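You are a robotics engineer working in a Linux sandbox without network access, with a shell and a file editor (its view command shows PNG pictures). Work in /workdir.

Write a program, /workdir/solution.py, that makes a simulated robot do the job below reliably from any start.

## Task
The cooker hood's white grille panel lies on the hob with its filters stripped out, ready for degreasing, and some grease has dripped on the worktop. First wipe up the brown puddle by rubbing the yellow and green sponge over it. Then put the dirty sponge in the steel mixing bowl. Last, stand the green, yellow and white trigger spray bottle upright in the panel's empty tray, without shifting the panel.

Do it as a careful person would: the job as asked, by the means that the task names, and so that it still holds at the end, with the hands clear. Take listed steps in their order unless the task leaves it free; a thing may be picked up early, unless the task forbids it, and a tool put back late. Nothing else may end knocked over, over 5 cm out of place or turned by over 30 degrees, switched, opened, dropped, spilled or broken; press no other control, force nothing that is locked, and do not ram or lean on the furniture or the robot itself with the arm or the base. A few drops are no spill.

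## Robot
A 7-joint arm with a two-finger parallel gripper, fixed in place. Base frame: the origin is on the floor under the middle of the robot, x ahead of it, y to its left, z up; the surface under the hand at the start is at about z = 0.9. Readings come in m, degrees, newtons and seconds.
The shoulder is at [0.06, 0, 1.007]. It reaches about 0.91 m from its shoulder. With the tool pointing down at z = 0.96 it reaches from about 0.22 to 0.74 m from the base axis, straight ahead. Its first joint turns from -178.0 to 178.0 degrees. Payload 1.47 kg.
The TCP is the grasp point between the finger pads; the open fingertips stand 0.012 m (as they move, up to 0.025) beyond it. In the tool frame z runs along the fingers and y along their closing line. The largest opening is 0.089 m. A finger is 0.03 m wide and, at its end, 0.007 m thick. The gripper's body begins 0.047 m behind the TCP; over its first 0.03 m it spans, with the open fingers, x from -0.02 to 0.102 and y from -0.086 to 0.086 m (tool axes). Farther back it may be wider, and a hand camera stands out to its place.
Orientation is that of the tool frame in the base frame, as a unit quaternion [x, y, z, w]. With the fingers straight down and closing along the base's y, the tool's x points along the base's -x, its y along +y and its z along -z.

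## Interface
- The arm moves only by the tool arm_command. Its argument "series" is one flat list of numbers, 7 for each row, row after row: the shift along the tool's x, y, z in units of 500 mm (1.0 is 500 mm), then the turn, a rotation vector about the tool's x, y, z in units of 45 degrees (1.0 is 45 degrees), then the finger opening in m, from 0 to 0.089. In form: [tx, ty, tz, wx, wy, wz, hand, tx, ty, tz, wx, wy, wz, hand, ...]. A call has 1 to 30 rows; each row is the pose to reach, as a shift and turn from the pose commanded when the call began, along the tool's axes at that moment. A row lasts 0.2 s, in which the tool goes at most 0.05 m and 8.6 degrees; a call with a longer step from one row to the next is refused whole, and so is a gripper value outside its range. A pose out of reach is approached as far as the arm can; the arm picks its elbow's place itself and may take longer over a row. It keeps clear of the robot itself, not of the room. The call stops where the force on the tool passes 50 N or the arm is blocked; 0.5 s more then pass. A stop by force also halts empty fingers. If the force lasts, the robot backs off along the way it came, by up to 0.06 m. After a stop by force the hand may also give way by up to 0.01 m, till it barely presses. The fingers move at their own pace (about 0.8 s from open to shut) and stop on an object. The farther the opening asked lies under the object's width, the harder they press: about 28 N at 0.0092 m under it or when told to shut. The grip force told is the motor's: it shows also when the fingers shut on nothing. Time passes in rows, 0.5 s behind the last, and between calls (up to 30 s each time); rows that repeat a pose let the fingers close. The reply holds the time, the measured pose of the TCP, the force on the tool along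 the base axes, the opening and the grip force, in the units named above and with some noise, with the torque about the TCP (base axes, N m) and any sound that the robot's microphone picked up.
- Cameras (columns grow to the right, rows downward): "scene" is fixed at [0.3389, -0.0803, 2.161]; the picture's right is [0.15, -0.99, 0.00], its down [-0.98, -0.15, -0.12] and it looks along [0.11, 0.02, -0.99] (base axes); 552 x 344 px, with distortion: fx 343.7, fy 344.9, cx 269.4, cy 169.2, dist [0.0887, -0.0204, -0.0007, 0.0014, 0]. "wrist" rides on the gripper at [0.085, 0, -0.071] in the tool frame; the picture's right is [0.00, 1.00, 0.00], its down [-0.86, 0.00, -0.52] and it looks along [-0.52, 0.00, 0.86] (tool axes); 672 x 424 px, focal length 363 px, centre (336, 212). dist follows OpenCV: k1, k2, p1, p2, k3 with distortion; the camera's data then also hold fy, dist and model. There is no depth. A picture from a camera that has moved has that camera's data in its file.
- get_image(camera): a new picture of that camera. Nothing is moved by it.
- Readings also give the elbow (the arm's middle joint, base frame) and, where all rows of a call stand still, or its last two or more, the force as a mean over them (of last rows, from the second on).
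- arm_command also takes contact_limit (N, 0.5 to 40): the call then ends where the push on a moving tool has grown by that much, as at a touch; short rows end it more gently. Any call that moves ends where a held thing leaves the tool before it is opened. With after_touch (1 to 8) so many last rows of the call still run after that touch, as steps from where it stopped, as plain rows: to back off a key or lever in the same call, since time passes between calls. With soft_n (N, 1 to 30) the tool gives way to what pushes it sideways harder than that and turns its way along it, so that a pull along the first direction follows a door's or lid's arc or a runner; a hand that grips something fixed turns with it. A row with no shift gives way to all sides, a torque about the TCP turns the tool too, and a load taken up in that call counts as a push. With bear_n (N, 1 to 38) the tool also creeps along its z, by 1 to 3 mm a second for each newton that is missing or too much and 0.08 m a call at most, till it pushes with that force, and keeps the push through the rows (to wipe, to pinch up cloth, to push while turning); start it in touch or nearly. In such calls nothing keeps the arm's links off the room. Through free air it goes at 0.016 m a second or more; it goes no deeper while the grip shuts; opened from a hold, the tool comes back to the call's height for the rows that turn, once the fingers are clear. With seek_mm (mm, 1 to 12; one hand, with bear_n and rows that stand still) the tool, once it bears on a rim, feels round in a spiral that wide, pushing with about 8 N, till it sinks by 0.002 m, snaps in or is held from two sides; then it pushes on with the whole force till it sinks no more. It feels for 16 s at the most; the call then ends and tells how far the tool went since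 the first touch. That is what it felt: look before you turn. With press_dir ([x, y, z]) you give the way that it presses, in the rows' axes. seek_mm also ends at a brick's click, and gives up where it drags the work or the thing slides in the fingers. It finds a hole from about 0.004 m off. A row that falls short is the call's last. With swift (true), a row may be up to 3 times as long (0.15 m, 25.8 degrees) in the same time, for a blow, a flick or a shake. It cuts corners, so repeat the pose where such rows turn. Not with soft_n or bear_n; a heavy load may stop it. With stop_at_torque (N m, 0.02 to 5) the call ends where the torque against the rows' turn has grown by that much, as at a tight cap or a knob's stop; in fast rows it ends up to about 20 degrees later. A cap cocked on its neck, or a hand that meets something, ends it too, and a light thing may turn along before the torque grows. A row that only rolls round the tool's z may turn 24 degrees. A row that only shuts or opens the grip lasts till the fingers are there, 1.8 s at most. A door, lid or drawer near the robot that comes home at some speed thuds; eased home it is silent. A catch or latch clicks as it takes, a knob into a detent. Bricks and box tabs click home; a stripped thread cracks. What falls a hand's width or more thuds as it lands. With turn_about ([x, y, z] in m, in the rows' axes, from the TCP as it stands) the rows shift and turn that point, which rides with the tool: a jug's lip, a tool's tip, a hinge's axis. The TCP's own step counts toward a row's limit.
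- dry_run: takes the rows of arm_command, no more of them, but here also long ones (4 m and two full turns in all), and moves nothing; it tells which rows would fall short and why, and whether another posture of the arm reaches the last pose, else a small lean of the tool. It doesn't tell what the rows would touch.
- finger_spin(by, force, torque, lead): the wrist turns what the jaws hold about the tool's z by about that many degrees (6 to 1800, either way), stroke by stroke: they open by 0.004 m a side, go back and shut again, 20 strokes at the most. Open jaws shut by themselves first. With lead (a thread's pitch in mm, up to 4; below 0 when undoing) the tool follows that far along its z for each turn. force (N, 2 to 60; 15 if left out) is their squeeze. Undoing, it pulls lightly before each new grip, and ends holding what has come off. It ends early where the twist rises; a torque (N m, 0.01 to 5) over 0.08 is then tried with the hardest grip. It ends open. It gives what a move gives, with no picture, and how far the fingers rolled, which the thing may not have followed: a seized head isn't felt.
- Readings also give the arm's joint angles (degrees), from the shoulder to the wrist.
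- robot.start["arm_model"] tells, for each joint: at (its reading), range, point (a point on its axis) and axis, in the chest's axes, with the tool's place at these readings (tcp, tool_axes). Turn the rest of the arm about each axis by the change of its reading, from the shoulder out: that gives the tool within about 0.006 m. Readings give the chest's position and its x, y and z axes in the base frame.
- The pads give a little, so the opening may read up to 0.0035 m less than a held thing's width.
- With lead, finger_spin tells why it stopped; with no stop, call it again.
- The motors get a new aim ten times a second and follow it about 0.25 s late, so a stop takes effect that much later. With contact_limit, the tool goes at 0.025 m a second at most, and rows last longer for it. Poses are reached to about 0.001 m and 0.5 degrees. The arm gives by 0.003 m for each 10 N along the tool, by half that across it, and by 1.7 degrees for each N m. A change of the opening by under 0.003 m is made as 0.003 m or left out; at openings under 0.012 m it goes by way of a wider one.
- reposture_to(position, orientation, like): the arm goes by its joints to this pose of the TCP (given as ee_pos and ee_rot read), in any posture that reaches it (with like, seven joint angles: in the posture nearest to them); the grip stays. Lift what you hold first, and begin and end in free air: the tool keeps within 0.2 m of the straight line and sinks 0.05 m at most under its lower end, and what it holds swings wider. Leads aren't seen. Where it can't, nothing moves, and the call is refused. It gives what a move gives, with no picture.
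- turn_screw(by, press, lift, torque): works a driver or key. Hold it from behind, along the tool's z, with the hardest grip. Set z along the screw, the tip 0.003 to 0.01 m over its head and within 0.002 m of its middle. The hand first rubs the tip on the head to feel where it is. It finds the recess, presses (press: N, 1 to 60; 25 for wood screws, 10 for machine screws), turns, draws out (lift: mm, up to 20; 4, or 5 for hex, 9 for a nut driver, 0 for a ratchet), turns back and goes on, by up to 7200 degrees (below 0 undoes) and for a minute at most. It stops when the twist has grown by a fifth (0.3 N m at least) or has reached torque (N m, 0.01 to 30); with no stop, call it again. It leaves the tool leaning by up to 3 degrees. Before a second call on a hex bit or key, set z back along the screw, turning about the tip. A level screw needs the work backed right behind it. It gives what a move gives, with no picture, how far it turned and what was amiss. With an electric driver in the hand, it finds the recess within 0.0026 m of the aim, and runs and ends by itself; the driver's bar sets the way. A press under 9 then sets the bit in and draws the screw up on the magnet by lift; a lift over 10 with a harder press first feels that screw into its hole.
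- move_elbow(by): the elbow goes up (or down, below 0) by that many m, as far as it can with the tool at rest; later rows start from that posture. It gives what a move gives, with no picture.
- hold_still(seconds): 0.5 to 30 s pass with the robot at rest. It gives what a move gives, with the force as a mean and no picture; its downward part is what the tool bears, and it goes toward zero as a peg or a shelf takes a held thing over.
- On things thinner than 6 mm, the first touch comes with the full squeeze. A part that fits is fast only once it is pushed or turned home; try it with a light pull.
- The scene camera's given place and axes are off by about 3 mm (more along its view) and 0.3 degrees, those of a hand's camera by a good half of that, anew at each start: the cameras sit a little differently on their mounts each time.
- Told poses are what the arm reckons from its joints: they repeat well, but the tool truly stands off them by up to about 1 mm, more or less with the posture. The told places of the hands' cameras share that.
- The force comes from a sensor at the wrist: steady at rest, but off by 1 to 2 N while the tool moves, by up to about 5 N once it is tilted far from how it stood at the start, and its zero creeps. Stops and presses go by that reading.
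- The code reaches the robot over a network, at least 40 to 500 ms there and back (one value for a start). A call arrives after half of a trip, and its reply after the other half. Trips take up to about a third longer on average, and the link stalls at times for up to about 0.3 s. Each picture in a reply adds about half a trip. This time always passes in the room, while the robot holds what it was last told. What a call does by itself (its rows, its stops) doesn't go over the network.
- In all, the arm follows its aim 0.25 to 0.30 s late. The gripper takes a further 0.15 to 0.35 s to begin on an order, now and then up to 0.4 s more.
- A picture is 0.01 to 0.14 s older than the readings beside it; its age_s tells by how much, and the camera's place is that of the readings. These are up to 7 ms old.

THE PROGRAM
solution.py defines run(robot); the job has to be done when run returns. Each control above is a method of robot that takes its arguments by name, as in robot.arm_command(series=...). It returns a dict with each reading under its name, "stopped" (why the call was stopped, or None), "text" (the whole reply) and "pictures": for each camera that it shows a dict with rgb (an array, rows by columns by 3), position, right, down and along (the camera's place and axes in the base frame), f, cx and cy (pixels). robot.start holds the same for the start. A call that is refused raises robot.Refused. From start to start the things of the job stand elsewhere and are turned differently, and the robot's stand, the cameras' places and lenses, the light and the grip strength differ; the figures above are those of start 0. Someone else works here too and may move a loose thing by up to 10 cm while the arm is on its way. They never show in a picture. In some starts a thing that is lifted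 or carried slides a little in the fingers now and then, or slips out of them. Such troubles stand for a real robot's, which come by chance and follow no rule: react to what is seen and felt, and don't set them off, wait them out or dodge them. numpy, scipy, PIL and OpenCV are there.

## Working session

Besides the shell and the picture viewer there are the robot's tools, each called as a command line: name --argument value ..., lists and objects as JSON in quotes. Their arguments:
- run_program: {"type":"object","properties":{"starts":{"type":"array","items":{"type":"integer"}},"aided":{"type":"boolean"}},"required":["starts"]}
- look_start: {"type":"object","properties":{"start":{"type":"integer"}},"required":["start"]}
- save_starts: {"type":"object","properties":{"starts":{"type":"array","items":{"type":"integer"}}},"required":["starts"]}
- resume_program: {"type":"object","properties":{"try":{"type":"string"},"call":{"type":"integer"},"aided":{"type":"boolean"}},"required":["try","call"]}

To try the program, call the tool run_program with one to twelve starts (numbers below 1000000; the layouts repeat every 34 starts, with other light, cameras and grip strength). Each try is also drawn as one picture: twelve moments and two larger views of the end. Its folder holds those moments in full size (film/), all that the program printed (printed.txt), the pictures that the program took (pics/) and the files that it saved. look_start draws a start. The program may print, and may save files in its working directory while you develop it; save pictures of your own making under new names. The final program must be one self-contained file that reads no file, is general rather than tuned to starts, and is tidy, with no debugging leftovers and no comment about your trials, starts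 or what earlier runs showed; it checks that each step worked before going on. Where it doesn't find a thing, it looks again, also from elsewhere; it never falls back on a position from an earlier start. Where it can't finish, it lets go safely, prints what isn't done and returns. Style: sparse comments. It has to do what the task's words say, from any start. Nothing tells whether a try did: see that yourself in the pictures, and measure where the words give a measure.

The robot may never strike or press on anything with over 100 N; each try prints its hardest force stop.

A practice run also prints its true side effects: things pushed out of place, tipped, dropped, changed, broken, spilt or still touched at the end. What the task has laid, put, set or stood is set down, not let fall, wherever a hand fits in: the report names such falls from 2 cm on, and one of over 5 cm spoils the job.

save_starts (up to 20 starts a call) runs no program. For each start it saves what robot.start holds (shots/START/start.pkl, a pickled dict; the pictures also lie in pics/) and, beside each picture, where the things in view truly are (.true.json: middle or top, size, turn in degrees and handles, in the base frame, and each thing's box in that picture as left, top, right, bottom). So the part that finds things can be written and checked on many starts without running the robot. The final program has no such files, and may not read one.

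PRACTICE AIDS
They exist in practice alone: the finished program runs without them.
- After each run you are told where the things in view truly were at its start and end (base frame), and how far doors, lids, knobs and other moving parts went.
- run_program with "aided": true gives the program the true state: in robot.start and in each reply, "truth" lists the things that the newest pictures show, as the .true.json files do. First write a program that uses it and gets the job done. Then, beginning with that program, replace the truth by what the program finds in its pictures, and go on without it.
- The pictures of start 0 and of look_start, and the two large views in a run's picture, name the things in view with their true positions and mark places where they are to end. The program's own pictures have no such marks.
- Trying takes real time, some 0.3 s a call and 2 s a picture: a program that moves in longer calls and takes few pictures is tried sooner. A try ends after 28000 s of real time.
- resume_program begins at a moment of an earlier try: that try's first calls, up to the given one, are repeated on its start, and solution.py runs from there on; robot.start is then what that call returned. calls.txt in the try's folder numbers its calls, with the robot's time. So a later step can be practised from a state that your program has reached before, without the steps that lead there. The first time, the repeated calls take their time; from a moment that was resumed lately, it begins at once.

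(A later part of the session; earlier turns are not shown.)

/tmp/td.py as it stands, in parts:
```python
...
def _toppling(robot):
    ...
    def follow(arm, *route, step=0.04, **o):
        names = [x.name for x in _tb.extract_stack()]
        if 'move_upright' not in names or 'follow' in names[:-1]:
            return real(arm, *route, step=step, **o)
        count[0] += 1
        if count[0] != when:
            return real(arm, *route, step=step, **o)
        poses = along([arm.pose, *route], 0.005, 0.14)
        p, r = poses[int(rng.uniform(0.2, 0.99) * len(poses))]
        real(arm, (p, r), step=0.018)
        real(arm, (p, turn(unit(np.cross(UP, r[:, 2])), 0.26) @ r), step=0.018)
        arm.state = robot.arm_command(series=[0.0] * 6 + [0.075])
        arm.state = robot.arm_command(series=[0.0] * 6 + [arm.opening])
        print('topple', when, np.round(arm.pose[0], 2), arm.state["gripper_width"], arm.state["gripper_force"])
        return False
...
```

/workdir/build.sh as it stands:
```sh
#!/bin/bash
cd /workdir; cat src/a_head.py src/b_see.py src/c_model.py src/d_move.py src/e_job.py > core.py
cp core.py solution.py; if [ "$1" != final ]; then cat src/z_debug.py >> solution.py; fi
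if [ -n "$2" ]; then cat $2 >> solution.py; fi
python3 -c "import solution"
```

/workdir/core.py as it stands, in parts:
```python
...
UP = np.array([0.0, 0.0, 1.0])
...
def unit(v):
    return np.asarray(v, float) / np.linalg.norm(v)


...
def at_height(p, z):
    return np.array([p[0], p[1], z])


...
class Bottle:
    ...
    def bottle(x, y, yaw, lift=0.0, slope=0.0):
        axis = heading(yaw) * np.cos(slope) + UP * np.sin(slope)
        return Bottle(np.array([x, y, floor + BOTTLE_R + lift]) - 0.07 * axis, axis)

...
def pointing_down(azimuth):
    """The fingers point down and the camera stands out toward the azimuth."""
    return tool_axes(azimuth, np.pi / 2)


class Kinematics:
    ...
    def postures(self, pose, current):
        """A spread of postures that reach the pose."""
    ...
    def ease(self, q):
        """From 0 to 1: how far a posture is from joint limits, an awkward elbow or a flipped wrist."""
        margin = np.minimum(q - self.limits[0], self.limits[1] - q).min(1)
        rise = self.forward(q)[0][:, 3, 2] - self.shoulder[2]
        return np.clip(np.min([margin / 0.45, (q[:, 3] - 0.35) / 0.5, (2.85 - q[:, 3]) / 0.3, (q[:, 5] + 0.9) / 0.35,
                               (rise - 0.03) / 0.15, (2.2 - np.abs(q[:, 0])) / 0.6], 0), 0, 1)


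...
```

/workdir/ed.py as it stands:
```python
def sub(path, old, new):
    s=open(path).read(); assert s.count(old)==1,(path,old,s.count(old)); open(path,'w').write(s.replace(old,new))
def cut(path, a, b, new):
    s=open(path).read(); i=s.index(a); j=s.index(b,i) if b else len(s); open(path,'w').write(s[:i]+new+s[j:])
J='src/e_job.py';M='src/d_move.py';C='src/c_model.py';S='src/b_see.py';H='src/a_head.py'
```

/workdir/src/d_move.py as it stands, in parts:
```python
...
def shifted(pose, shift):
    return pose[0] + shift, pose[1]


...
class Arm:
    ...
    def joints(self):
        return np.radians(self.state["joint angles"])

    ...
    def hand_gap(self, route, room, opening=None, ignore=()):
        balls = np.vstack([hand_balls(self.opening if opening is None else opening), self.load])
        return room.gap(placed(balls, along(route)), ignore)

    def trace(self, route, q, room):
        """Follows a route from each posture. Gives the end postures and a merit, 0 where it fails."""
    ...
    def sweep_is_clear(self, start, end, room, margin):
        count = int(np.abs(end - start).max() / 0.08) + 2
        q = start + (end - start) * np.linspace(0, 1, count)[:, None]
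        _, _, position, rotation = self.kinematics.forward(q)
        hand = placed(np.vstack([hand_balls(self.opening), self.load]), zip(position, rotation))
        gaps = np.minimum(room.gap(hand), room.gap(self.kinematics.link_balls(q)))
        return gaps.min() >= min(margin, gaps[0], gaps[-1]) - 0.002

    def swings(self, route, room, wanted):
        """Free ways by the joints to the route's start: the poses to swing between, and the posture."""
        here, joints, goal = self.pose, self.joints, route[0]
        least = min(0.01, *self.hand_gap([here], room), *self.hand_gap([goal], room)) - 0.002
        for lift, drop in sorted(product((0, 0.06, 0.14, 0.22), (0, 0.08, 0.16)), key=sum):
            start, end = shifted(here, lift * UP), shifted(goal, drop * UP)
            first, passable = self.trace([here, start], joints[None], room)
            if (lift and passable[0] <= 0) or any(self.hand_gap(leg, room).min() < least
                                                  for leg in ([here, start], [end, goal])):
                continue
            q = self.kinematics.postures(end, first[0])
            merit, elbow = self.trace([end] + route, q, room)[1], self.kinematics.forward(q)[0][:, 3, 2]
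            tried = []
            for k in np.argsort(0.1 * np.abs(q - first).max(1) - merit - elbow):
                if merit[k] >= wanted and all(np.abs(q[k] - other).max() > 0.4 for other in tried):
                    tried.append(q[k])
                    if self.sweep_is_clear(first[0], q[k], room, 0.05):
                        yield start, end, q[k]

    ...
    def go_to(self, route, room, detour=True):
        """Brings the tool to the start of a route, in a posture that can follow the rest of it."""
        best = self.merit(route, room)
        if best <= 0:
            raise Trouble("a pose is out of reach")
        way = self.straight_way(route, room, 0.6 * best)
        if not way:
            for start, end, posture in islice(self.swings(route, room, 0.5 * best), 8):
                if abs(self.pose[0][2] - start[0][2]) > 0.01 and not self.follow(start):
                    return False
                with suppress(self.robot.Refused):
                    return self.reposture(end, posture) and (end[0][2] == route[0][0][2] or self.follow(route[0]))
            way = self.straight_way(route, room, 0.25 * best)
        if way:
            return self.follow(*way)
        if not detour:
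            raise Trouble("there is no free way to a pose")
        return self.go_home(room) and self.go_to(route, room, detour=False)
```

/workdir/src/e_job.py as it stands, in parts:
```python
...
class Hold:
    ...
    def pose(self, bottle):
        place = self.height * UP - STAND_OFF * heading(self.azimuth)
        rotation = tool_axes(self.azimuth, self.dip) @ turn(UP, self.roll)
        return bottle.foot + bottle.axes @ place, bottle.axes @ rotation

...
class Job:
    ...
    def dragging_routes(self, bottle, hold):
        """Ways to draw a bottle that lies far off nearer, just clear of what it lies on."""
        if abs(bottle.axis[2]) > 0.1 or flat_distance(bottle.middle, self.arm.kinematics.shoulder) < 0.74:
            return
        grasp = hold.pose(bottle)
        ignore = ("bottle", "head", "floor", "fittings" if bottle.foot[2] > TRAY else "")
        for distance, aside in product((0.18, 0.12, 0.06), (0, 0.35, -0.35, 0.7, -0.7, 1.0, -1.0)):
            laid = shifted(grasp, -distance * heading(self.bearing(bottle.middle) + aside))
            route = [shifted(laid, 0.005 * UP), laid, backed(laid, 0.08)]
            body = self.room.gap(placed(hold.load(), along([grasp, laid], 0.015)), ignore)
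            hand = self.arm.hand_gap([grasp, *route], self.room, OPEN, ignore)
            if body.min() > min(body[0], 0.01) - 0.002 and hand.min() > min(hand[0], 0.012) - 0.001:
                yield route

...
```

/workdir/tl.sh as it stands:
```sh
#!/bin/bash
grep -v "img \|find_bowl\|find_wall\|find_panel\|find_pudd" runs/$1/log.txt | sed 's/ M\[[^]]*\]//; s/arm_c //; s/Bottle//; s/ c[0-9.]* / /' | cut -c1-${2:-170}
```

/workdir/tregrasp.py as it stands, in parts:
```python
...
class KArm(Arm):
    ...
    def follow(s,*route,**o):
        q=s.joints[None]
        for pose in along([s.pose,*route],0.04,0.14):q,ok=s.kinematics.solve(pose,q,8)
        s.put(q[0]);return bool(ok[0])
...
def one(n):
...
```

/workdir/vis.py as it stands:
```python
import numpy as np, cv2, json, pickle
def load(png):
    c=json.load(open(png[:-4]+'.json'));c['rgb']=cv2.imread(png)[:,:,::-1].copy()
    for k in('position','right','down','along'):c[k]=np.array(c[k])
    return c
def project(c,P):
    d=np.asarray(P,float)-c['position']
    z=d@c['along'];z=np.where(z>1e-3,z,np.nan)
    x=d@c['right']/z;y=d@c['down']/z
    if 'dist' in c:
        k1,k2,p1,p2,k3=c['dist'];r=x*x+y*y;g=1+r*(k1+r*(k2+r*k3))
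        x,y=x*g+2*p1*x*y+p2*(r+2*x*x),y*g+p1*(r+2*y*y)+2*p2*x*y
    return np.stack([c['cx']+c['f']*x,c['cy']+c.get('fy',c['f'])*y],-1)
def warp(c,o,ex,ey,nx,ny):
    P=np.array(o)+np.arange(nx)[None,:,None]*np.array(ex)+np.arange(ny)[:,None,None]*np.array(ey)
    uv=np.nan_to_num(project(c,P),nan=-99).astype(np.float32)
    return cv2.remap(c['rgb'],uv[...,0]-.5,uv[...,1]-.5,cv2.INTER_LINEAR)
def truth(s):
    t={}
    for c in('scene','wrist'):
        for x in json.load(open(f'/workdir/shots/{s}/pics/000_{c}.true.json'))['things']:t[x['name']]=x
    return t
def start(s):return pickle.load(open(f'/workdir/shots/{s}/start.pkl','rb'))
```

```bash
cd /workdir; sed -e '/^with Pool/,$d' tregrasp.py | sed -e 's/        except Trouble as e:arm.log.append(.TROUBLE .+str(e))/        except Trouble as e:return j/' > /tmp/t5.py; cat >> /tmp/t5.py <<'E'
np.set_printoptions(precision=2,suppress=True,linewidth=200)
for n in (3,7,18,25):
    j=one(n);arm,room=j.arm,j.room;print(n,arm.pose[0],np.degrees(arm.joints).round(),arm.kinematics.ease(arm.joints[None]),room.bottle.foot)
    way=unit(at_height(room.panel.centre-arm.kinematics.shoulder,0));pose=at_height(arm.kinematics.shoulder+0.38*way,1.2),pointing_down(np.arctan2(way[1],way[0]))
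    Q=arm.kinematics.postures(pose,arm.joints);print(len(Q),arm.trace([pose],Q,room)[1])
    for d in ((0,0,0),(0,0,.06),(0,0,.14),(0,0,.22),-0.1*way+.06*UP,-0.2*way+0.1*UP,-0.2*way+0.2*UP):
        st=shifted(arm.pose,np.array(d));f,ps=arm.trace([arm.pose,st],arm.joints[None],room)
        print('  ',np.array(d),ps,np.degrees(f).round(),sum(arm.sweep_is_clear(f[0],q,room,0.05) for q in Q))
E
python3 - 1 0 < /tmp/t5.py
```

```text
3 [ 0.68 -0.22  1.09] [   6.   20.  -44.   93. -112.  -29.  -65.] [1.] [ 0.78 -0.24  0.95]
52 [1. 1. 1. 1. 1. 1. 1. 1. 1. 1. 1. 1. 1. 1. 1. 1. 1. 1. 1. 1. 1. 1. 1. 1. 1. 1. 1. 1. 1. 1. 1. 1. 1. 1. 1. 1. 1. 1. 1. 1. 1. 1. 1. 1. 1. 1. 1. 1. 1. 1. 1. 1.]
   [0 0 0] [1.] [[   6.   20.  -44.   93. -112.  -29.  -65.]] 0
   [0.   0.   0.06] [0.59] [[  10.   24.  -53.   78. -122.  -40.  -48.]] 0
   [0.   0.   0.14] [0.] [[   0.   34.  -58.   48. -122.  -58.  -32.]] 0
   [0.   0.   0.22] [0.] [[   2.   33.  -58.   53. -122.  -56.  -34.]] 0
   [-0.09  0.03  0.06] [0.34] [[  31.   -4.  -54.  100. -166.  -26.  -20.]] 52
   [-0.19  0.06  0.1 ] [0.] [[  21.   -9.  -41.  103. -175.  -26.  -12.]] 52
   [-0.19  0.06  0.2 ] [0.] [[  23.   -8.  -41.   91. -175.  -38.   -8.]] 32
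7 [ 0.71 -0.02  1.09] [ -25.   18.   15.   88. -142.  -24.  -50.] [1.] [ 0.81 -0.    0.95]
52 [1. 1. 1. 1. 1. 1. 1. 1. 1. 1. 1. 1. 1. 1. 1. 1. 1. 1. 1. 1. 1. 1. 1. 1. 1. 1. 1. 1. 1. 1. 1. 1. 1. 1. 1. 1. 1. 1. 1. 1. 1. 1. 1. 1. 1. 1. 1. 1. 1. 1. 1. 1.]
   [0 0 0] [1.] [[ -25.   18.   15.   88. -142.  -24.  -50.]] 0
   [0.   0.   0.06] [0.85] [[ -15.   18.    5.   75. -150.  -35.  -37.]] 0
   [0.   0.   0.14] [0.] [[  -8.   27.   -3.   46. -157.  -52.  -25.]] 0
   [0.   0.   0.22] [0.] [[  -5.   35.  -13.   28. -151.  -63.  -22.]] 0
   [-0.1   0.    0.06] [0.93] [[ -37.   -3.   19.  104. -132.  -33.  -58.]] 52
   [-0.2  0.   0.1] [0.28] [[ -43.  -21.   14.  116. -126.  -46.  -62.]] 52
   [-0.2  0.   0.2] [0.] [[ -32.  -14.   10.   89. -145.  -56.  -38.]] 27
18 [0.67 0.   1.09] [  70.   44.  -96.   95. -129.  -33.   -8.] [0.94] [ 0.76 -0.04  0.95]
52 [1. 1. 1. 1. 1. 1. 1. 1. 1. 1. 1. 1. 1. 1. 1. 1. 1. 1. 1. 1. 1. 1. 1. 1. 1. 1. 1. 1. 1. 1. 1. 1. 1. 1. 1. 1. 1. 1. 1. 1. 1. 1. 1. 1. 1. 1. 1. 1. 1. 1. 1. 1.]
   [0 0 0] [0.94] [[  70.   44.  -96.   95. -129.  -33.   -8.]] 0
   [0.   0.   0.06] [0.41] [[  65.   45.  -99.   83. -130.  -43.   -5.]] 0
   [0.   0.   0.14] [0.] [[  51.   45.  -99.   60. -129.  -59.    0.]] 1
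   [0.   0.   0.22] [0.] [[  53.   45. -100.   63. -130.  -57.   -0.]] 0
   [-0.1   0.01  0.06] [0.66] [[  95.   42. -120.  107. -137.  -38.   -8.]] 0
   [-0.2   0.01  0.1 ] [0.23] [[ 113.   49. -140.  115. -142.  -47.   -9.]] 0
   [-0.2   0.01  0.2 ] [0.] [[  99.   42. -134.   95. -142.  -56.   -7.]] 22
25 [ 0.51 -0.42  1.12] [ -8.  15. -25.  88. 139. -34.  59.] [0.9] [ 0.56 -0.52  0.9 ]
52 [1. 1. 1. 1. 1. 1. 1. 1. 1. 1. 1. 1. 1. 1. 1. 1. 1. 1. 1. 1. 1. 1. 1. 1. 1. 1. 1. 1. 1. 1. 1. 1. 1. 1. 1. 1. 1. 1. 1. 1. 1. 1. 1. 1. 1. 1. 1. 1. 1. 1. 1. 1.]
   [0 0 0] [0.9] [[ -8.  15. -25.  88. 139. -34.  59.]] 0
   [0.   0.   0.06] [0.44] [[-17.  17. -18.  73. 149. -43.  45.]] 0
   [0.   0.   0.14] [0.] [[-28.  30. -11.  36. 160. -62.  28.]] 0
   [0.   0.   0.22] [0.] [[-26.  27. -12.  43. 159. -59.  30.]] 0
   [-0.09  0.03  0.06] [0.53] [[ -3.  -5. -26. 101. 132. -41.  57.]] 52
   [-0.19  0.06  0.1 ] [0.03] [[ -1. -25. -24. 109. 127. -51.  54.]] 52
   [-0.19  0.06  0.2 ] [0.] [[ -7. -11. -25.  84. 145. -55.  35.]] 0
```

```bash
cd /workdir; cat > /tmp/e.py <<'E'
from ed import *
sub(M,'''        for lift, drop in sorted(product((0, 0.06, 0.14, 0.22), (0, 0.08, 0.16)), key=sum):
            start, end = shifted(here, lift * UP), shifted(goal, drop * UP)
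            first, passable = self.trace([here, start], joints[None], room)
            if (lift and passable[0] <= 0) or any(self.hand_gap(leg, room).min() < least
                                                  for leg in ([here, start], [end, goal])):
                continue
''','''        inward = at_height(self.kinematics.shoulder - here[0], 0)
        backs = [back for back in (0, 0.1, 0.2) if not back or np.linalg.norm(inward) - back > 0.35]
        for back, (lift, drop) in product(backs, sorted(product((0, 0.06, 0.14, 0.22), (0, 0.08, 0.16)), key=sum)):
            start, end = shifted(here, lift * UP + back * unit(inward)), shifted(goal, drop * UP)
            first, passable = self.trace([here, start], joints[None], room)
            if (lift + back and passable[0] <= 0) or any(self.hand_gap(leg, room).min() < least
                                                         for leg in ([here, start], [end, goal])):
                continue
''')
sub(M,"if abs(self.pose[0][2] - start[0][2]) > 0.01 and not self.follow(start):","if np.linalg.norm(self.pose[0] - start[0]) > 0.01 and not self.follow(start):")
E
python3 - < /tmp/e.py; ./build.sh; time python3 - 1 0 < tregrasp.py | tr '|' '\n' | grep -i "trouble\|short\|home.*home\|home.*plan"; python3 - 1 50 < tregrasp.py | tr '|' '\n' | grep -i "trouble\|short\|home.*home\|home.*plan"
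```

```text
 3 plan32 rep plan32 home TROUBLE there is no free way to a pose 
real	1m43.982s
user	3m17.586s
sys	0m1.290s
```

```bash
cd /workdir; sed -i 's/for n in (3,7,18,25):/for n in (3,):/' /tmp/t5.py; cat >> /tmp/t5.py <<'E'
    here=arm.pose;inward=at_height(arm.kinematics.shoulder-here[0],0)
    print(arm.hand_gap([here],room))
    for back in (0.1,0.2):
      for lift in (0,.06,.14):
        st=shifted(here,lift*UP+back*unit(inward));f,ps=arm.trace([here,st],arm.joints[None],room)
        print(back,lift,ps,np.degrees(f).round(),arm.hand_gap([here,st],room).min(),sum(arm.sweep_is_clear(f[0],q,room,0.05) for q in Q))
E
python3 - 1 0 < /tmp/t5.py
```

```text
Traceback (most recent call last):
  File "<stdin>", line 41, in <module>
AttributeError: 'list' object has no attribute 'arm'
```

```bash
cd /workdir; python3 - 1 50 < /tmp/t5.py
```

```text
3 [ 0.5  -0.46  1.12] [-81.  17.  49.  87. 140. -28.  32.] [1.] [ 0.57 -0.54  0.9 ]
52 [1. 1. 1. 1. 1. 1. 1. 1. 1. 1. 1. 1. 1. 1. 1. 1. 1. 1. 1. 1. 1. 1. 1. 1. 1. 1. 1. 1. 1. 1. 1. 1. 1. 1. 1. 1. 1. 1. 1. 1. 1. 1. 1. 1. 1. 1. 1. 1. 1. 1. 1. 1.]
   [0 0 0] [1.] [[-81.  17.  49.  87. 140. -28.  32.]] 0
   [0.   0.   0.06] [0.6] [[-81.  21.  54.  72. 141. -40.  25.]] 0
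   [0.   0.   0.14] [0.] [[-62.  36.  55.  33. 132. -64.  15.]] 0
   [0.   0.   0.22] [0.] [[-67.  33.  55.  42. 135. -59.  17.]] 0
   [-0.09  0.03  0.06] [0.] [[-159.    8.  111.   93.  175.  -32.   -2.]] 0
   [-0.19  0.06  0.1 ] [0.] [[-138.    6.   91.   93.  175.  -29.   -2.]] 0
   [-0.19  0.06  0.2 ] [0.] [[-141.    7.   94.   84.  175.  -39.   -3.]] 0
[0.05]
0.1 0 [0.] [[-68.  -7.  17. 106. 175. -23. -12.]] 0.047026102858482646 25
0.1 0.06 [0.] [[-114.    2.   69.   93.  175.  -29.    3.]] 0.05414636465313877 0
0.1 0.14 [0.] [[-117.    1.   72.   76.  175.  -46.    1.]] 0.05414636465313877 0
0.2 0 [0.] [[-68.  -7.  17. 106. 175. -23. -12.]] 0.047026102858482646 25
0.2 0.06 [0.] [[-96.  -3.  46.  98. 175. -27. -10.]] 0.05414636465313877 0
0.2 0.14 [0.] [[-107.   -2.   58.   92.  175.  -32.   -7.]] 0.05414636465313877 0
```

```bash
cd /workdir; cat > /tmp/e.py <<'E'
from ed import *
sub(M,'''        backs = [back for back in (0, 0.1, 0.2) if not back or np.linalg.norm(inward) - back > 0.35]
''','''        backs = [np.zeros(3), -0.09 * here[1][:, 2]]
        backs += [back * unit(inward) for back in (0.1, 0.2) if np.linalg.norm(inward) - back > 0.35]
''')
sub(M,"shifted(here, lift * UP + back * unit(inward))","shifted(here, back + lift * UP)")
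sub(M,'''            if (lift + back and passable[0] <= 0) or any(self.hand_gap(leg, room).min() < least
                                                         for leg in ([here, start], [end, goal])):
                continue
''','''            blocked = any(self.hand_gap(leg, room).min() < least for leg in ([here, start], [end, goal]))
            if blocked or (passable[0] <= 0 and (lift or back.any())):
                continue
''')
E
python3 - < /tmp/e.py; ./build.sh; python3 - 2 50 < tregrasp.py | tr '|' '\n' | grep -i "trouble\|short\|home.*home\|home.*plan"; echo done
```

```text
 3 plan32 rep plan32 home TROUBLE there is no free way to a pose 
done
```

```bash
cd /workdir; cat > /tmp/e.py <<'E'
from ed import *
sub('t_topple.py',"0.26)","0.36)")
sub('t_topple.py',"[0.0] * 6 + [0.075])","([0.0] * 6 + [0.089]) * 8)")
E
python3 - < /tmp/e.py; (echo; echo "SEED=1; WHEN=(2,2,3,6)"; cat t_topple.py) > /tmp/td.py; ./build.sh dbg /tmp/td.py
```

```text
(no output)
```

run_program --starts '[9,17,10,25,13]'

```text
start 9: the program ran to its end; ended at 104 s after 52 calls; force stops 0; side effects: sponge was laid on the spill, not wiped over it; picture: runs/031_start9/film.png
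truly, at the start (base frame, m): sponge middle [0.39, 0.278, 0.916]; steel mixing bowl middle [0.432, -0.27, 0.962], turned -172.0 degrees; degreaser spray bottle middle [0.804, -0.407, 1.019], turned 99.0 degrees; grille panel tray top [0.81, 0.0, 0.947], turned -90.0 degrees
truly, at the end (base frame, m): sponge middle [0.39, 0.278, 0.916]; steel mixing bowl middle [0.432, -0.27, 0.962], turned -172.0 degrees; degreaser spray bottle middle [0.817, -0.011, 1.067], turned 119.0 degrees; grille panel tray top [0.81, 0.0, 0.947], turned -90.0 degrees; spray trigger middle [0.829, -0.032, 1.153], turned to -0.0 degrees (shut 0.0, open 20.0); small burner cap middle [0.735, -0.078, 0.924], turned -90.0 degrees; hood grille panel middle [0.832, 0.0, 0.998], turned -90.0 degrees; right pan support middle [0.848, -0.083, 0.925], turned -90.0 degrees; large burner cap middle [0.735, 0.135, 0.924], turned -90.0 degrees; left pan support middle [0.85, 0.134, 0.925], turned -90.0 degrees; front left knob middle [0.665, -0.262, 0.92], turned to 0.0 degrees (shut 0.0, open 170.0); front right knob middle [0.743, -0.262, 0.92], turned to 0.0 degrees (shut 0.0, open 170.0); back left knob middle [0.821, -0.262, 0.92], turned to 0.0 degrees (shut 0.0, open 170.0); medium burner cap middle [0.96, -0.078, 0.924], turned -90.0 degrees; back right knob middle [0.899, -0.262, 0.92], turned to 0.0 degrees (shut 0.0, open 170.0); medium burner cap middle [0.96, 0.135, 0.924], turned -90.0 degrees
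truly, parts that move: front left knob turns from 0 (shut) to 170 (open) degrees: 0 at the start, 0 to 0 on the way, 0 at the end; front right knob turns from 0 (shut) to 170 (open) degrees: 0 at the start, 0 to 0 on the way, 0 at the end; back left knob turns from 0 (shut) to 170 (open) degrees: 0 at the start, 0 to 0 on the way, 0 at the end; back right knob turns from 0 (shut) to 170 (open) degrees: 0 at the start, 0 to 0 on the way, 0 at the end; kitchen door turns from 0 (shut) to 90 (open) degrees: 90 at the start, 90 to 90 on the way, 90 at the end; spray trigger turns from 0 (shut) to 20 (open) degrees: -0 at the start, -0 to -0 on the way, -0 at the end; left slide bolt slides from 0 (shut) to 12 (open) mm: 0 at the start, 0 to 0 on the way, 0 at the end
topple 6 [ 0.79 -0.08  1.07] 0.0483 0.2

start 17: the program ran to its end; ended at 89 s after 45 calls; force stops 0; side effects: sponge was laid on the spill, not wiped over it; picture: runs/031_start17/film.png
truly, at the start (base frame, m): sponge middle [0.531, 0.294, 0.916]; steel mixing bowl middle [0.46, -0.23, 0.962], turned -90.0 degrees; degreaser spray bottle middle [0.637, -0.579, 1.019], turned -137.0 degrees; grille panel tray top [0.81, -0.05, 0.947], turned -90.0 degrees
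truly, at the end (base frame, m): sponge middle [0.531, 0.294, 0.916]; steel mixing bowl middle [0.46, -0.23, 0.962], turned -90.0 degrees; degreaser spray bottle middle [0.814, -0.048, 1.067], turned -131.0 degrees; grille panel tray top [0.81, -0.05, 0.947], turned -90.0 degrees; spray trigger middle [0.83, -0.029, 1.153], turned to -0.0 degrees (shut 0.0, open 20.0); large burner cap middle [0.735, 0.085, 0.924], turned -90.0 degrees; small burner cap middle [0.735, -0.128, 0.924], turned -90.0 degrees; hood grille panel middle [0.832, -0.05, 0.998], turned -90.0 degrees; left pan support middle [0.85, 0.084, 0.925], turned -90.0 degrees; right pan support middle [0.848, -0.133, 0.925], turned -90.0 degrees; medium burner cap middle [0.96, 0.085, 0.924], turned -90.0 degrees; medium burner cap middle [0.96, -0.128, 0.924], turned -90.0 degrees; front right knob middle [0.743, -0.312, 0.92], turned to 0.0 degrees (shut 0.0, open 170.0); back left knob middle [0.821, -0.312, 0.92], turned to 0.0 degrees (shut 0.0, open 170.0); right slide bolt middle [1.039, 0.194, 1.038], slid to 0.0 (shut 0.0, open 0.012); back right knob middle [0.899, -0.312, 0.92], turned to 0.0 degrees (shut 0.0, open 170.0)
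truly, parts that move: spray trigger turns from 0 (shut) to 20 (open) degrees: -0 at the start, -0 to -0 on the way, -0 at the end; front right knob turns from 0 (shut) to 170 (open) degrees: 0 at the start, 0 to 0 on the way, 0 at the end; kitchen door turns from 0 (shut) to 90 (open) degrees: 90 at the start, 90 to 90 on the way, 90 at the end; oven temperature dial turns from 0 (shut) to 260 (open) degrees: 0 at the start, 0 to 0 on the way, 0 at the end; back right knob turns from 0 (shut) to 170 (open) degrees: 0 at the start, 0 to 0 on the way, 0 at the end; back left knob turns from 0 (shut) to 170 (open) degrees: 0 at the start, 0 to 0 on the way, 0 at the end; front left knob turns from 0 (shut) to 170 (open) degrees: 0 at the start, 0 to 0 on the way, 0 at the end; right slide bolt slides from 0 (shut) to 12 (open) mm: 0 at the start, 0 to 0 on the way, 0 at the end
topple 2 [ 0.65 -0.52  1.02] 0.0489 0.0

start 10: the program ran to its end; ended at 105 s after 47 calls; force stops 0; side effects: sponge was laid on the spill, not wiped over it; picture: runs/031_start10/film.png
truly, at the start (base frame, m): sponge middle [0.499, 0.362, 0.916]; steel mixing bowl middle [0.419, -0.202, 0.962], turned 92.0 degrees; degreaser spray bottle middle [0.673, -0.545, 1.019], turned 61.0 degrees; grille panel tray top [0.81, -0.05, 0.947], turned -90.0 degrees; oven temperature dial middle [0.297, -0.248, 0.806], turned to 0.0 degrees (shut 0.0, open 260.0)
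truly, at the end (base frame, m): sponge middle [0.499, 0.362, 0.916]; steel mixing bowl middle [0.419, -0.202, 0.962], turned 92.0 degrees; degreaser spray bottle middle [0.736, -0.05, 1.067], turned 117.0 degrees; grille panel tray top [0.81, -0.05, 0.947], turned -90.0 degrees; spray trigger middle [0.747, -0.072, 1.153], turned to -0.0 degrees (shut 0.0, open 20.0); large burner cap middle [0.735, 0.085, 0.924], turned -90.0 degrees; small burner cap middle [0.735, -0.128, 0.924], turned -90.0 degrees; hood grille panel middle [0.832, -0.05, 0.998], turned -90.0 degrees; left pan support middle [0.85, 0.084, 0.925], turned -90.0 degrees; right pan support middle [0.848, -0.133, 0.925], turned -90.0 degrees; front left knob middle [0.665, -0.312, 0.92], turned to 0.0 degrees (shut 0.0, open 170.0); front right knob middle [0.743, -0.312, 0.92], turned to 0.0 degrees (shut 0.0, open 170.0); medium burner cap middle [0.96, 0.085, 0.924], turned -90.0 degrees; back left knob middle [0.821, -0.312, 0.92], turned to 0.0 degrees (shut 0.0, open 170.0)
truly, parts that move: oven temperature dial turns from 0 (shut) to 260 (open) degrees: 0 at the start, 0 to 0 on the way, 0 at the end; front left knob turns from 0 (shut) to 170 (open) degrees: 0 at the start, 0 to 0 on the way, 0 at the end; kitchen door turns from 0 (shut) to 90 (open) degrees: 90 at the start, 90 to 90 on the way, 90 at the end; front right knob turns from 0 (shut) to 170 (open) degrees: 0 at the start, 0 to 0 on the way, 0 at the end; back left knob turns from 0 (shut) to 170 (open) degrees: 0 at the start, 0 to 0 on the way, 0 at the end; spray trigger turns from 0 (shut) to 20 (open) degrees: -0 at the start, -0 to -0 on the way, -0 at the end; back right knob turns from 0 (shut) to 170 (open) degrees: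 0 at the start, 0 to 0 on the way, 0 at the end; left slide bolt slides from 0 (shut) to 12 (open) mm: 0 at the start, 0 to 0 on the way, 0 at the end
topple 2 [ 0.68 -0.47  0.99] 0.0486 0.0

start 25: the program ran to its end; ended at 54 s after 31 calls; force stops 0; side effects: sponge was laid on the spill, not wiped over it; picture: runs/031_start25/film.png
truly, at the start (base frame, m): sponge middle [0.783, 0.079, 0.916]; steel mixing bowl middle [0.309, -0.216, 0.962], turned -43.0 degrees; degreaser spray bottle middle [0.437, -0.669, 1.019], turned 126.0 degrees; grille panel tray top [0.82, -0.254, 0.947], turned -135.0 degrees
truly, at the end (base frame, m): sponge middle [0.783, 0.079, 0.916]; steel mixing bowl middle [0.309, -0.216, 0.962], turned -43.0 degrees; degreaser spray bottle middle [0.798, -0.249, 1.067], turned 171.0 degrees; small burner cap middle [0.712, -0.257, 0.924], turned -135.0 degrees; hood grille panel middle [0.836, -0.27, 0.998], turned -135.0 degrees; right pan support middle [0.789, -0.34, 0.925], turned -135.0 degrees; large burner cap middle [0.863, -0.106, 0.924], turned -135.0 degrees; front left knob middle [0.533, -0.337, 0.92], turned to 0.0 degrees (shut 0.0, open 170.0); front right knob middle [0.588, -0.392, 0.92], turned to 0.0 degrees (shut 0.0, open 170.0); back left knob middle [0.643, -0.447, 0.92], turned to 0.0 degrees (shut 0.0, open 170.0); left pan support middle [0.944, -0.188, 0.925], turned -135.0 degrees; medium burner cap middle [0.871, -0.416, 0.924], turned -135.0 degrees; back right knob middle [0.698, -0.503, 0.92], turned to 0.0 degrees (shut 0.0, open 170.0); medium burner cap middle [1.022, -0.265, 0.924], turned -135.0 degrees; left slide bolt middle [0.81, -0.589, 1.038], slid to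 0.0 (shut 0.0, open 0.012)
truly, parts that move: kitchen door turns from 0 (shut) to 90 (open) degrees: 90 at the start, 90 to 90 on the way, 90 at the end; front left knob turns from 0 (shut) to 170 (open) degrees: 0 at the start, 0 to 0 on the way, 0 at the end; front right knob turns from 0 (shut) to 170 (open) degrees: 0 at the start, 0 to 0 on the way, 0 at the end; back left knob turns from 0 (shut) to 170 (open) degrees: 0 at the start, 0 to 0 on the way, 0 at the end; back right knob turns from 0 (shut) to 170 (open) degrees: 0 at the start, 0 to 0 on the way, 0 at the end; left slide bolt slides from 0 (shut) to 12 (open) mm: 0 at the start, 0 to 0 on the way, 0 at the end; spray trigger turns from 0 (shut) to 20 (open) degrees: -0 at the start, -0 to -0 on the way, -0 at the end
topple 2 [ 0.54 -0.52  1.  ] 0.0573 23.7

start 13: the program ran to its end; ended at 137 s after 56 calls; force stops 0; side effects: sponge was laid on the spill, not wiped over it; picture: runs/031_start13/film.png
truly, at the start (base frame, m): sponge middle [0.47, 0.304, 0.916]; steel mixing bowl middle [0.41, -0.18, 0.962], turned -90.0 degrees; degreaser spray bottle middle [0.713, -0.527, 1.019], turned 45.0 degrees; grille panel tray top [0.76, 0.0, 0.947], turned -90.0 degrees; oven mode dial middle [0.247, 0.142, 0.806], turned to 0.0 degrees (shut 0.0, open 270.0)
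truly, at the end (base frame, m): sponge middle [0.47, 0.304, 0.916]; steel mixing bowl middle [0.41, -0.18, 0.962], turned -90.0 degrees; degreaser spray bottle middle [0.761, -0.013, 1.067], turned 98.0 degrees; grille panel tray top [0.76, 0.0, 0.947], turned -90.0 degrees; spray trigger middle [0.764, -0.037, 1.153], turned to -0.0 degrees (shut 0.0, open 20.0); large burner cap middle [0.685, 0.135, 0.924], turned -90.0 degrees; small burner cap middle [0.685, -0.078, 0.924], turned -90.0 degrees; hood grille panel middle [0.782, 0.0, 0.998], turned -90.0 degrees; left pan support middle [0.8, 0.134, 0.925], turned -90.0 degrees; right pan support middle [0.798, -0.083, 0.925], turned -90.0 degrees; medium burner cap middle [0.91, 0.135, 0.924], turned -90.0 degrees; medium burner cap middle [0.91, -0.078, 0.924], turned -90.0 degrees; front right knob middle [0.693, -0.262, 0.92], turned to 0.0 degrees (shut 0.0, open 170.0); back left knob middle [0.771, -0.262, 0.92], turned to 0.0 degrees (shut 0.0, open 170.0); back right knob middle [0.849, -0.262, 0.92], turned to 0.0 degrees (shut 0.0, open 170.0); right slide bolt middle [0.989, 0.244, 1.038], slid to -0.0 (shut 0.0, open 0.012)
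truly, parts that move: oven mode dial turns from 0 (shut) to 270 (open) degrees: 0 at the start, 0 to 0 on the way, 0 at the end; kitchen door turns from 0 (shut) to 90 (open) degrees: 90 at the start, 90 to 90 on the way, 90 at the end; back right knob turns from 0 (shut) to 170 (open) degrees: 0 at the start, 0 to 0 on the way, 0 at the end; spray trigger turns from 0 (shut) to 20 (open) degrees: -0 at the start, -0 to -0 on the way, -0 at the end; back left knob turns from 0 (shut) to 170 (open) degrees: 0 at the start, 0 to 0 on the way, 0 at the end; front right knob turns from 0 (shut) to 170 (open) degrees: 0 at the start, 0 to 0 on the way, 0 at the end; front left knob turns from 0 (shut) to 170 (open) degrees: 0 at the start, 0 to 0 on the way, 0 at the end; oven temperature dial turns from 0 (shut) to 260 (open) degrees: 0 at the start, 0 to 0 on the way, 0 at the end
topple 2 [ 0.72 -0.45  1.  ] 0.0489 0.1
```

```bash
cd /workdir; for s in 9 13; do ./tl.sh 031_start$s 150 | sed -n '/release/,$p' | sed 's/ q\[[^]]*\]//'; echo; done; grep -h "TROUBLE\|stopped in" runs/031_start{17,10,25}/log.txt | cut -c1-120
```

```text
23 t41.3 release n8  p[0.741,-0.068,1.173] F[-0.3,-0.3,-0.1] w0.0884 g0.1  
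      find_bottle -> (foot=([ 0.794, -0.067,  0.976]), axis=([ 0.872, -0.489,  0.   ]), fit=(0.6970732804222195))
26 t47.3 go_to n24  p[0.796,-0.104,1.165] F[0.1,-0.3,0.3] w0.0884 g0.0  
      find_bottle -> (foot=([ 0.786, -0.067,  0.976]), axis=([ 0.875, -0.485,  0.   ]), fit=(0.8526698946458494))
28 t59.7 go_to n4  p[0.817,-0.085,1.053] F[0.0,-0.3,0.6] w0.0884 g0.0  
      find_bottle -> (foot=([ 0.787, -0.068,  0.976]), axis=([ 0.877, -0.48 ,  0.   ]), fit=(0.8812484645432321))
30 t64.1 close_in n3 {'contact_limit': 3} p[0.847,-0.1,0.986] F[0.4,-0.5,-0.2] w0.0884 g0.1  
31 t65.5 grip n1  p[0.847,-0.1,0.986] F[-0.6,-0.4,1.0] w0.0575 g24.1  
32 t68.6 carry_bottle n12  p[0.67,-0.077,0.993] F[0.1,-1.0,-1.7] w0.0575 g23.8  
33 t69.6 set_bottle_down n3 {'contact_limit': 3} p[0.669,-0.076,0.991] F[0.0,-0.2,-4.1] w0.0575 g24.2 stopped in row 2: the 
34 t70.7 set_bottle_down n2 {'contact_limit': 3} p[0.67,-0.076,0.991] F[0.3,-0.3,-3.5] w0.0575 g24.7 stopped in row 1: the f
35 t71.6 set_bottle_down n2 {'contact_limit': 3} p[0.67,-0.076,0.991] F[-0.1,-0.1,-2.5] w0.0575 g24.0 stopped in row 1: the 
36 t73.0 grip n1  p[0.67,-0.076,0.991] F[0.2,-0.5,0.1] w0.0888 g0.1  
37 t74.9 release n6  p[0.636,-0.058,1.057] F[0.1,0.0,-0.1] w0.0888 g0.0  
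      find_bottle -> (foot=([ 0.615, -0.038,  0.976]), axis=([ 0.868, -0.497,  0.   ]), fit=(0.864207211422743))
40 t77.0 go_to n4  p[0.616,-0.076,1.166] F[-0.2,-0.8,0.4] w0.0888 g0.1  
      find_bottle -> (foot=([ 0.614, -0.038,  0.976]), axis=([ 0.869, -0.496,  0.   ]), fit=(0.8748121002450966))
42 t83.2 go_to n6  p[0.691,-0.083,1.062] F[-0.1,-0.5,-0.3] w0.0888 g0.1  
      find_bottle -> (foot=([ 0.613, -0.039,  0.985]), axis=([ 0.872, -0.488, -0.042]), fit=(0.8724724605978235))
44 t87.6 close_in n3 {'contact_limit': 3} p[0.696,-0.085,0.992] F[-0.2,-0.3,0.3] w0.0888 g0.2  
45 t89.9 grip n1  p[0.696,-0.085,0.992] F[-0.1,-0.5,1.2] w0.0571 g27.8  
46 t93.2 carry_bottle n13  p[0.576,-0.068,1.13] F[0.2,-0.4,-4.0] w0.0571 g27.9  
47 t97.3 go_to n15  p[0.794,-0.009,1.077] F[0.4,-0.5,-4.1] w0.0571 g27.5  
48 t100.0 set_bottle_down n5 {'contact_limit': 3} p[0.794,-0.008,1.044] F[0.6,-0.8,-2.1] w0.0571 g27.4 stopped in row 5: 
49 t101.4 grip n1  p[0.794,-0.008,1.043] F[-0.2,-0.5,-0.2] w0.0888 g0.0  
50 t103.8 release n9  p[0.676,-0.031,1.102] F[-0.3,-0.8,0.1] w0.0888 g0.0  
      find_bottle -> (foot=([ 0.811, -0.006,  0.947]), axis=([0., 0., 1.]), fit=(0.930972827745753))

17 t42.3 release n8  p[0.685,-0.403,1.101] F[0.3,-0.1,-0.1] w0.0888 g0.1  
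      find_bottle -> (foot=([ 0.699, -0.445,  0.929]), axis=([ 0.743, -0.67 ,  0.   ]), fit=(0.7087991883861939))
20 t48.9 go_to n22  p[0.66,-0.431,1.084] F[0.2,0.1,-0.2] w0.0888 g0.1  
      find_bottle -> (foot=([ 0.698, -0.444,  0.929]), axis=([ 0.741, -0.672,  0.   ]), fit=(0.8455352290773392))
22 t60.0 go_to n4  p[0.688,-0.434,1.0] F[0.4,-0.1,0.0] w0.0888 g0.1  
      find_bottle -> (foot=([ 0.698, -0.444,  0.929]), axis=([ 0.742, -0.671,  0.   ]), fit=(0.8848798602773771))
24 t64.8 close_in n3 {'contact_limit': 3} p[0.72,-0.464,0.939] F[0.2,0.1,0.1] w0.0888 g0.1  
25 t66.5 grip n1  p[0.72,-0.464,0.939] F[0.6,-0.2,0.3] w0.0576 g23.6  
26 t69.1 carry_bottle n5  p[0.672,-0.43,0.945] F[0.2,-0.4,-4.6] w0.0576 g23.5  
27 t70.6 set_bottle_down n3 {'contact_limit': 3} p[0.672,-0.429,0.939] F[-0.2,0.5,-1.9] w0.0576 g23.4 stopped in row 3: the 
28 t73.0 grip n1  p[0.672,-0.429,0.938] F[0.5,0.2,-0.1] w0.0888 g0.0  
29 t75.2 release n7  p[0.636,-0.398,1.004] F[0.2,0.0,-0.1] w0.0888 g0.1  
      find_bottle -> (foot=([ 0.654, -0.405,  0.929]), axis=([ 0.742, -0.67 ,  0.   ]), fit=(0.8690283510919657))
32 t78.2 go_to n4  p[0.658,-0.421,1.12] F[0.0,-0.1,0.4] w0.0888 g0.2  
      find_bottle -> (foot=([ 0.654, -0.404,  0.929]), axis=([ 0.742, -0.671,  0.   ]), fit=(0.8735160792077956))
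34 t90.1 go_to n4  p[0.68,-0.427,1.005] F[0.3,0.1,-0.2] w0.0888 g0.0  
      find_bottle -> (foot=([ 0.654, -0.404,  0.929]), axis=([ 0.741, -0.672,  0.   ]), fit=(0.8756596631998299))
36 t95.0 close_in n3 {'contact_limit': 3} p[0.706,-0.452,0.94] F[0.2,0.1,-0.3] w0.0888 g0.1  
37 t96.7 grip n1  p[0.706,-0.452,0.94] F[0.4,0.0,-0.1] w0.0576 g23.7  
38 t99.7 carry_bottle n11  p[0.532,-0.403,0.944] F[0.1,-0.2,-4.4] w0.0576 g23.9  
39 t101.1 set_bottle_down n2 {'contact_limit': 3} p[0.532,-0.404,0.94] F[0.1,0.3,-2.6] w0.0576 g23.4 stopped in row 2: the f
40 t102.8 grip n1  p[0.532,-0.404,0.94] F[0.3,0.2,0.0] w0.0888 g0.0  
41 t104.8 release n6  p[0.504,-0.379,1.01] F[0.2,0.1,-0.2] w0.0888 g0.0  
      find_bottle -> (foot=([ 0.474, -0.362,  0.929]), axis=([ 0.739, -0.673,  0.   ]), fit=(0.879858862952746))
44 t108.1 go_to n4  p[0.483,-0.372,1.118] F[0.5,0.1,0.1] w0.0888 g0.0  
      find_bottle -> (foot=([ 0.475, -0.362,  0.929]), axis=([ 0.741, -0.672,  0.   ]), fit=(0.8164580684849063))
46 t114.7 go_to n6  p[0.531,-0.413,1.014] F[0.1,0.3,0.1] w0.0888 g0.1  
      find_bottle -> (foot=([ 0.474, -0.362,  0.929]), axis=([ 0.742, -0.67 ,  0.   ]), fit=(0.9079103735091594))
48 t119.9 close_in n3 {'contact_limit': 3} p[0.526,-0.409,0.94] F[0.1,0.1,0.2] w0.0888 g0.1  
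49 t121.5 grip n1  p[0.526,-0.409,0.94] F[-1.5,1.2,3.1] w0.0576 g22.9  
50 t125.1 carry_bottle n14  p[0.451,-0.343,1.13] F[0.3,0.1,-4.3] w0.0576 g23.0  
51 t129.1 go_to n14  p[0.751,-0.002,1.052] F[0.0,-0.2,-4.5] w0.0576 g22.7  
52 t131.7 set_bottle_down n5 {'contact_limit': 3} p[0.751,-0.002,1.018] F[0.5,-0.2,-3.2] w0.0576 g23.2 stopped in row 5: 
53 t133.3 grip n1  p[0.75,-0.002,1.018] F[0.2,-0.3,-0.4] w0.0888 g0.1  
54 t136.0 release n9  p[0.638,0.04,1.077] F[0.3,-0.1,-0.1] w0.0888 g0.1  
      find_bottle -> (foot=([ 0.762, -0.007,  0.947]), axis=([0., 0., 1.]), fit=(0.9434045987508073))

28 t57.7 c0.0 arm_c set_bottle_down n3 {'contact_limit': 3} p[0.522,-0.482,0.94] F[0.5,0.0,-2.5] M[-0.01,0.05,-0.05] w0.
41 t85.1 c0.0 arm_c set_bottle_down n5 {'contact_limit': 3} p[0.797,-0.048,1.052] F[0.1,0.2,-2.6] M[0.05,0.06,-0.02] w0.
27 t64.1 c0.0 arm_c set_bottle_down n3 {'contact_limit': 3} p[0.531,-0.514,0.945] F[-0.6,0.3,0.9] M[0.0,-0.09,0.01] w0.0
28 t65.3 c0.0 arm_c set_bottle_down n3 {'contact_limit': 3} p[0.532,-0.515,0.945] F[0.3,-0.3,0.6] M[-0.01,-0.08,-0.02] w
29 t66.6 c0.0 arm_c set_bottle_down n3 {'contact_limit': 3} p[0.532,-0.515,0.945] F[-0.2,0.2,0.7] M[0.0,-0.09,-0.01] w0.
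43 t100.0 c0.0 arm_c set_bottle_down n5 {'contact_limit': 3} p[0.721,-0.038,1.018] F[0.2,-0.5,-2.2] M[0.06,0.03,-0.01] w
25 t46.8 c0.0 arm_c set_bottle_down n7 {'contact_limit': 3} p[0.772,-0.238,1.042] F[-0.3,-0.2,-2.3] M[0.07,0.01,0.05] w0
```

View /workdir/runs/031_start13/film.png

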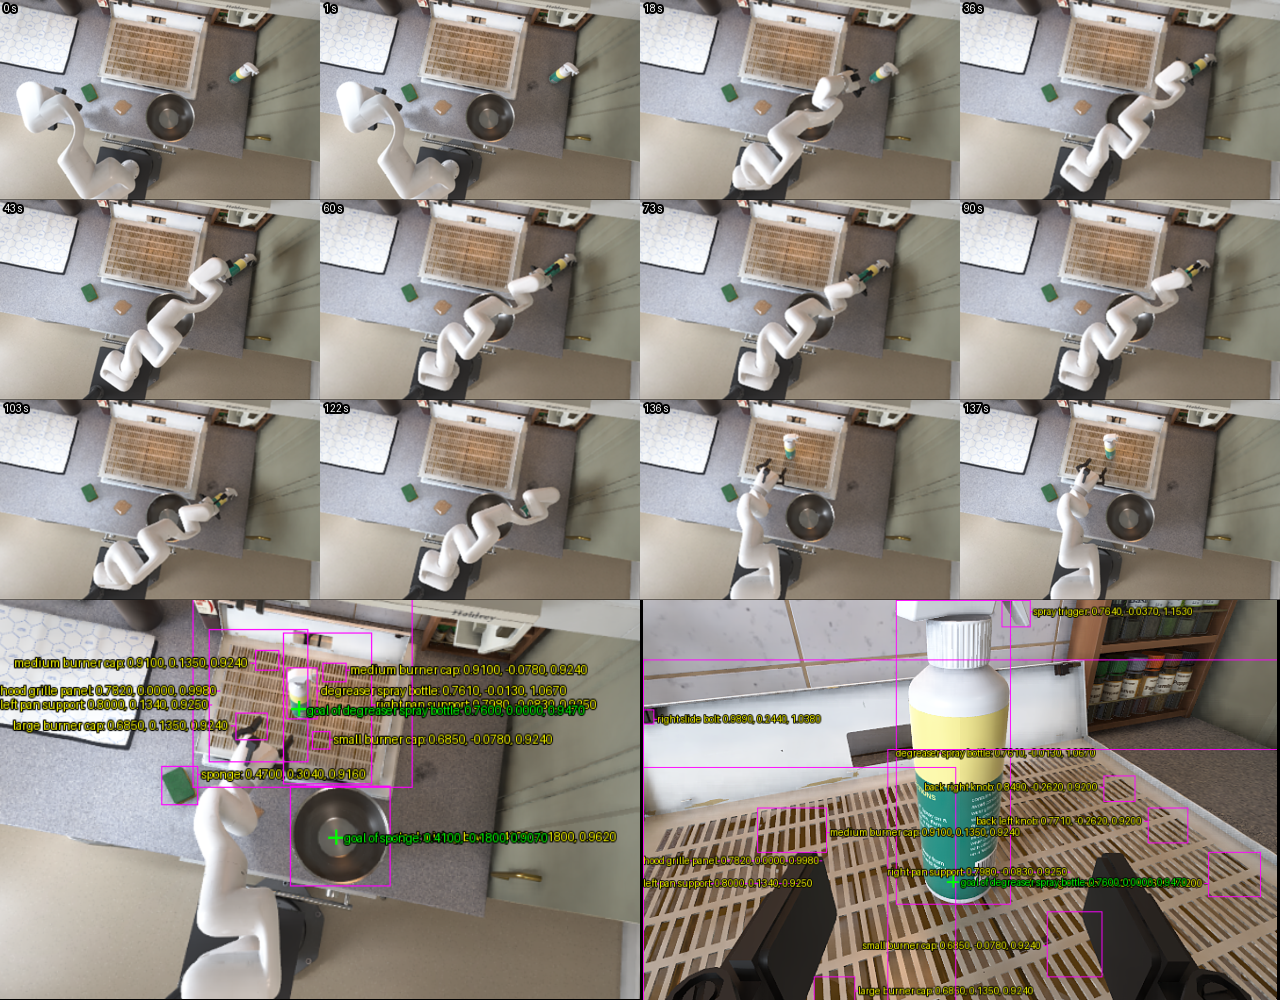

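```bash
cd /workdir; cat > /tmp/e.py <<'E'
from ed import *
sub(J,"body.min() > min(body[0], 0.01) - 0.002","body.min() > min(body[0], 0.025) - 0.002")
E
python3 - < /tmp/e.py; ./build.sh; cat lg.sh; python3 -c "print([(n,n%34) for n in range(1012,1024)])"
```

```text
#!/bin/bash
# events in logs of a run
for d in runs/$1_*; do echo "== $d $(grep -c . $d/log.txt) lines"; grep -n 'left the tool\|REFUSED\|TROUBLE\|OTHER\|Error\|out of reach\|blocked\|passed' $d/log.txt | cut -c1-${2:-230}; done
[(1012, 26), (1013, 27), (1014, 28), (1015, 29), (1016, 30), (1017, 31), (1018, 32), (1019, 33), (1020, 0), (1021, 1), (1022, 2), (1023, 3)]
```

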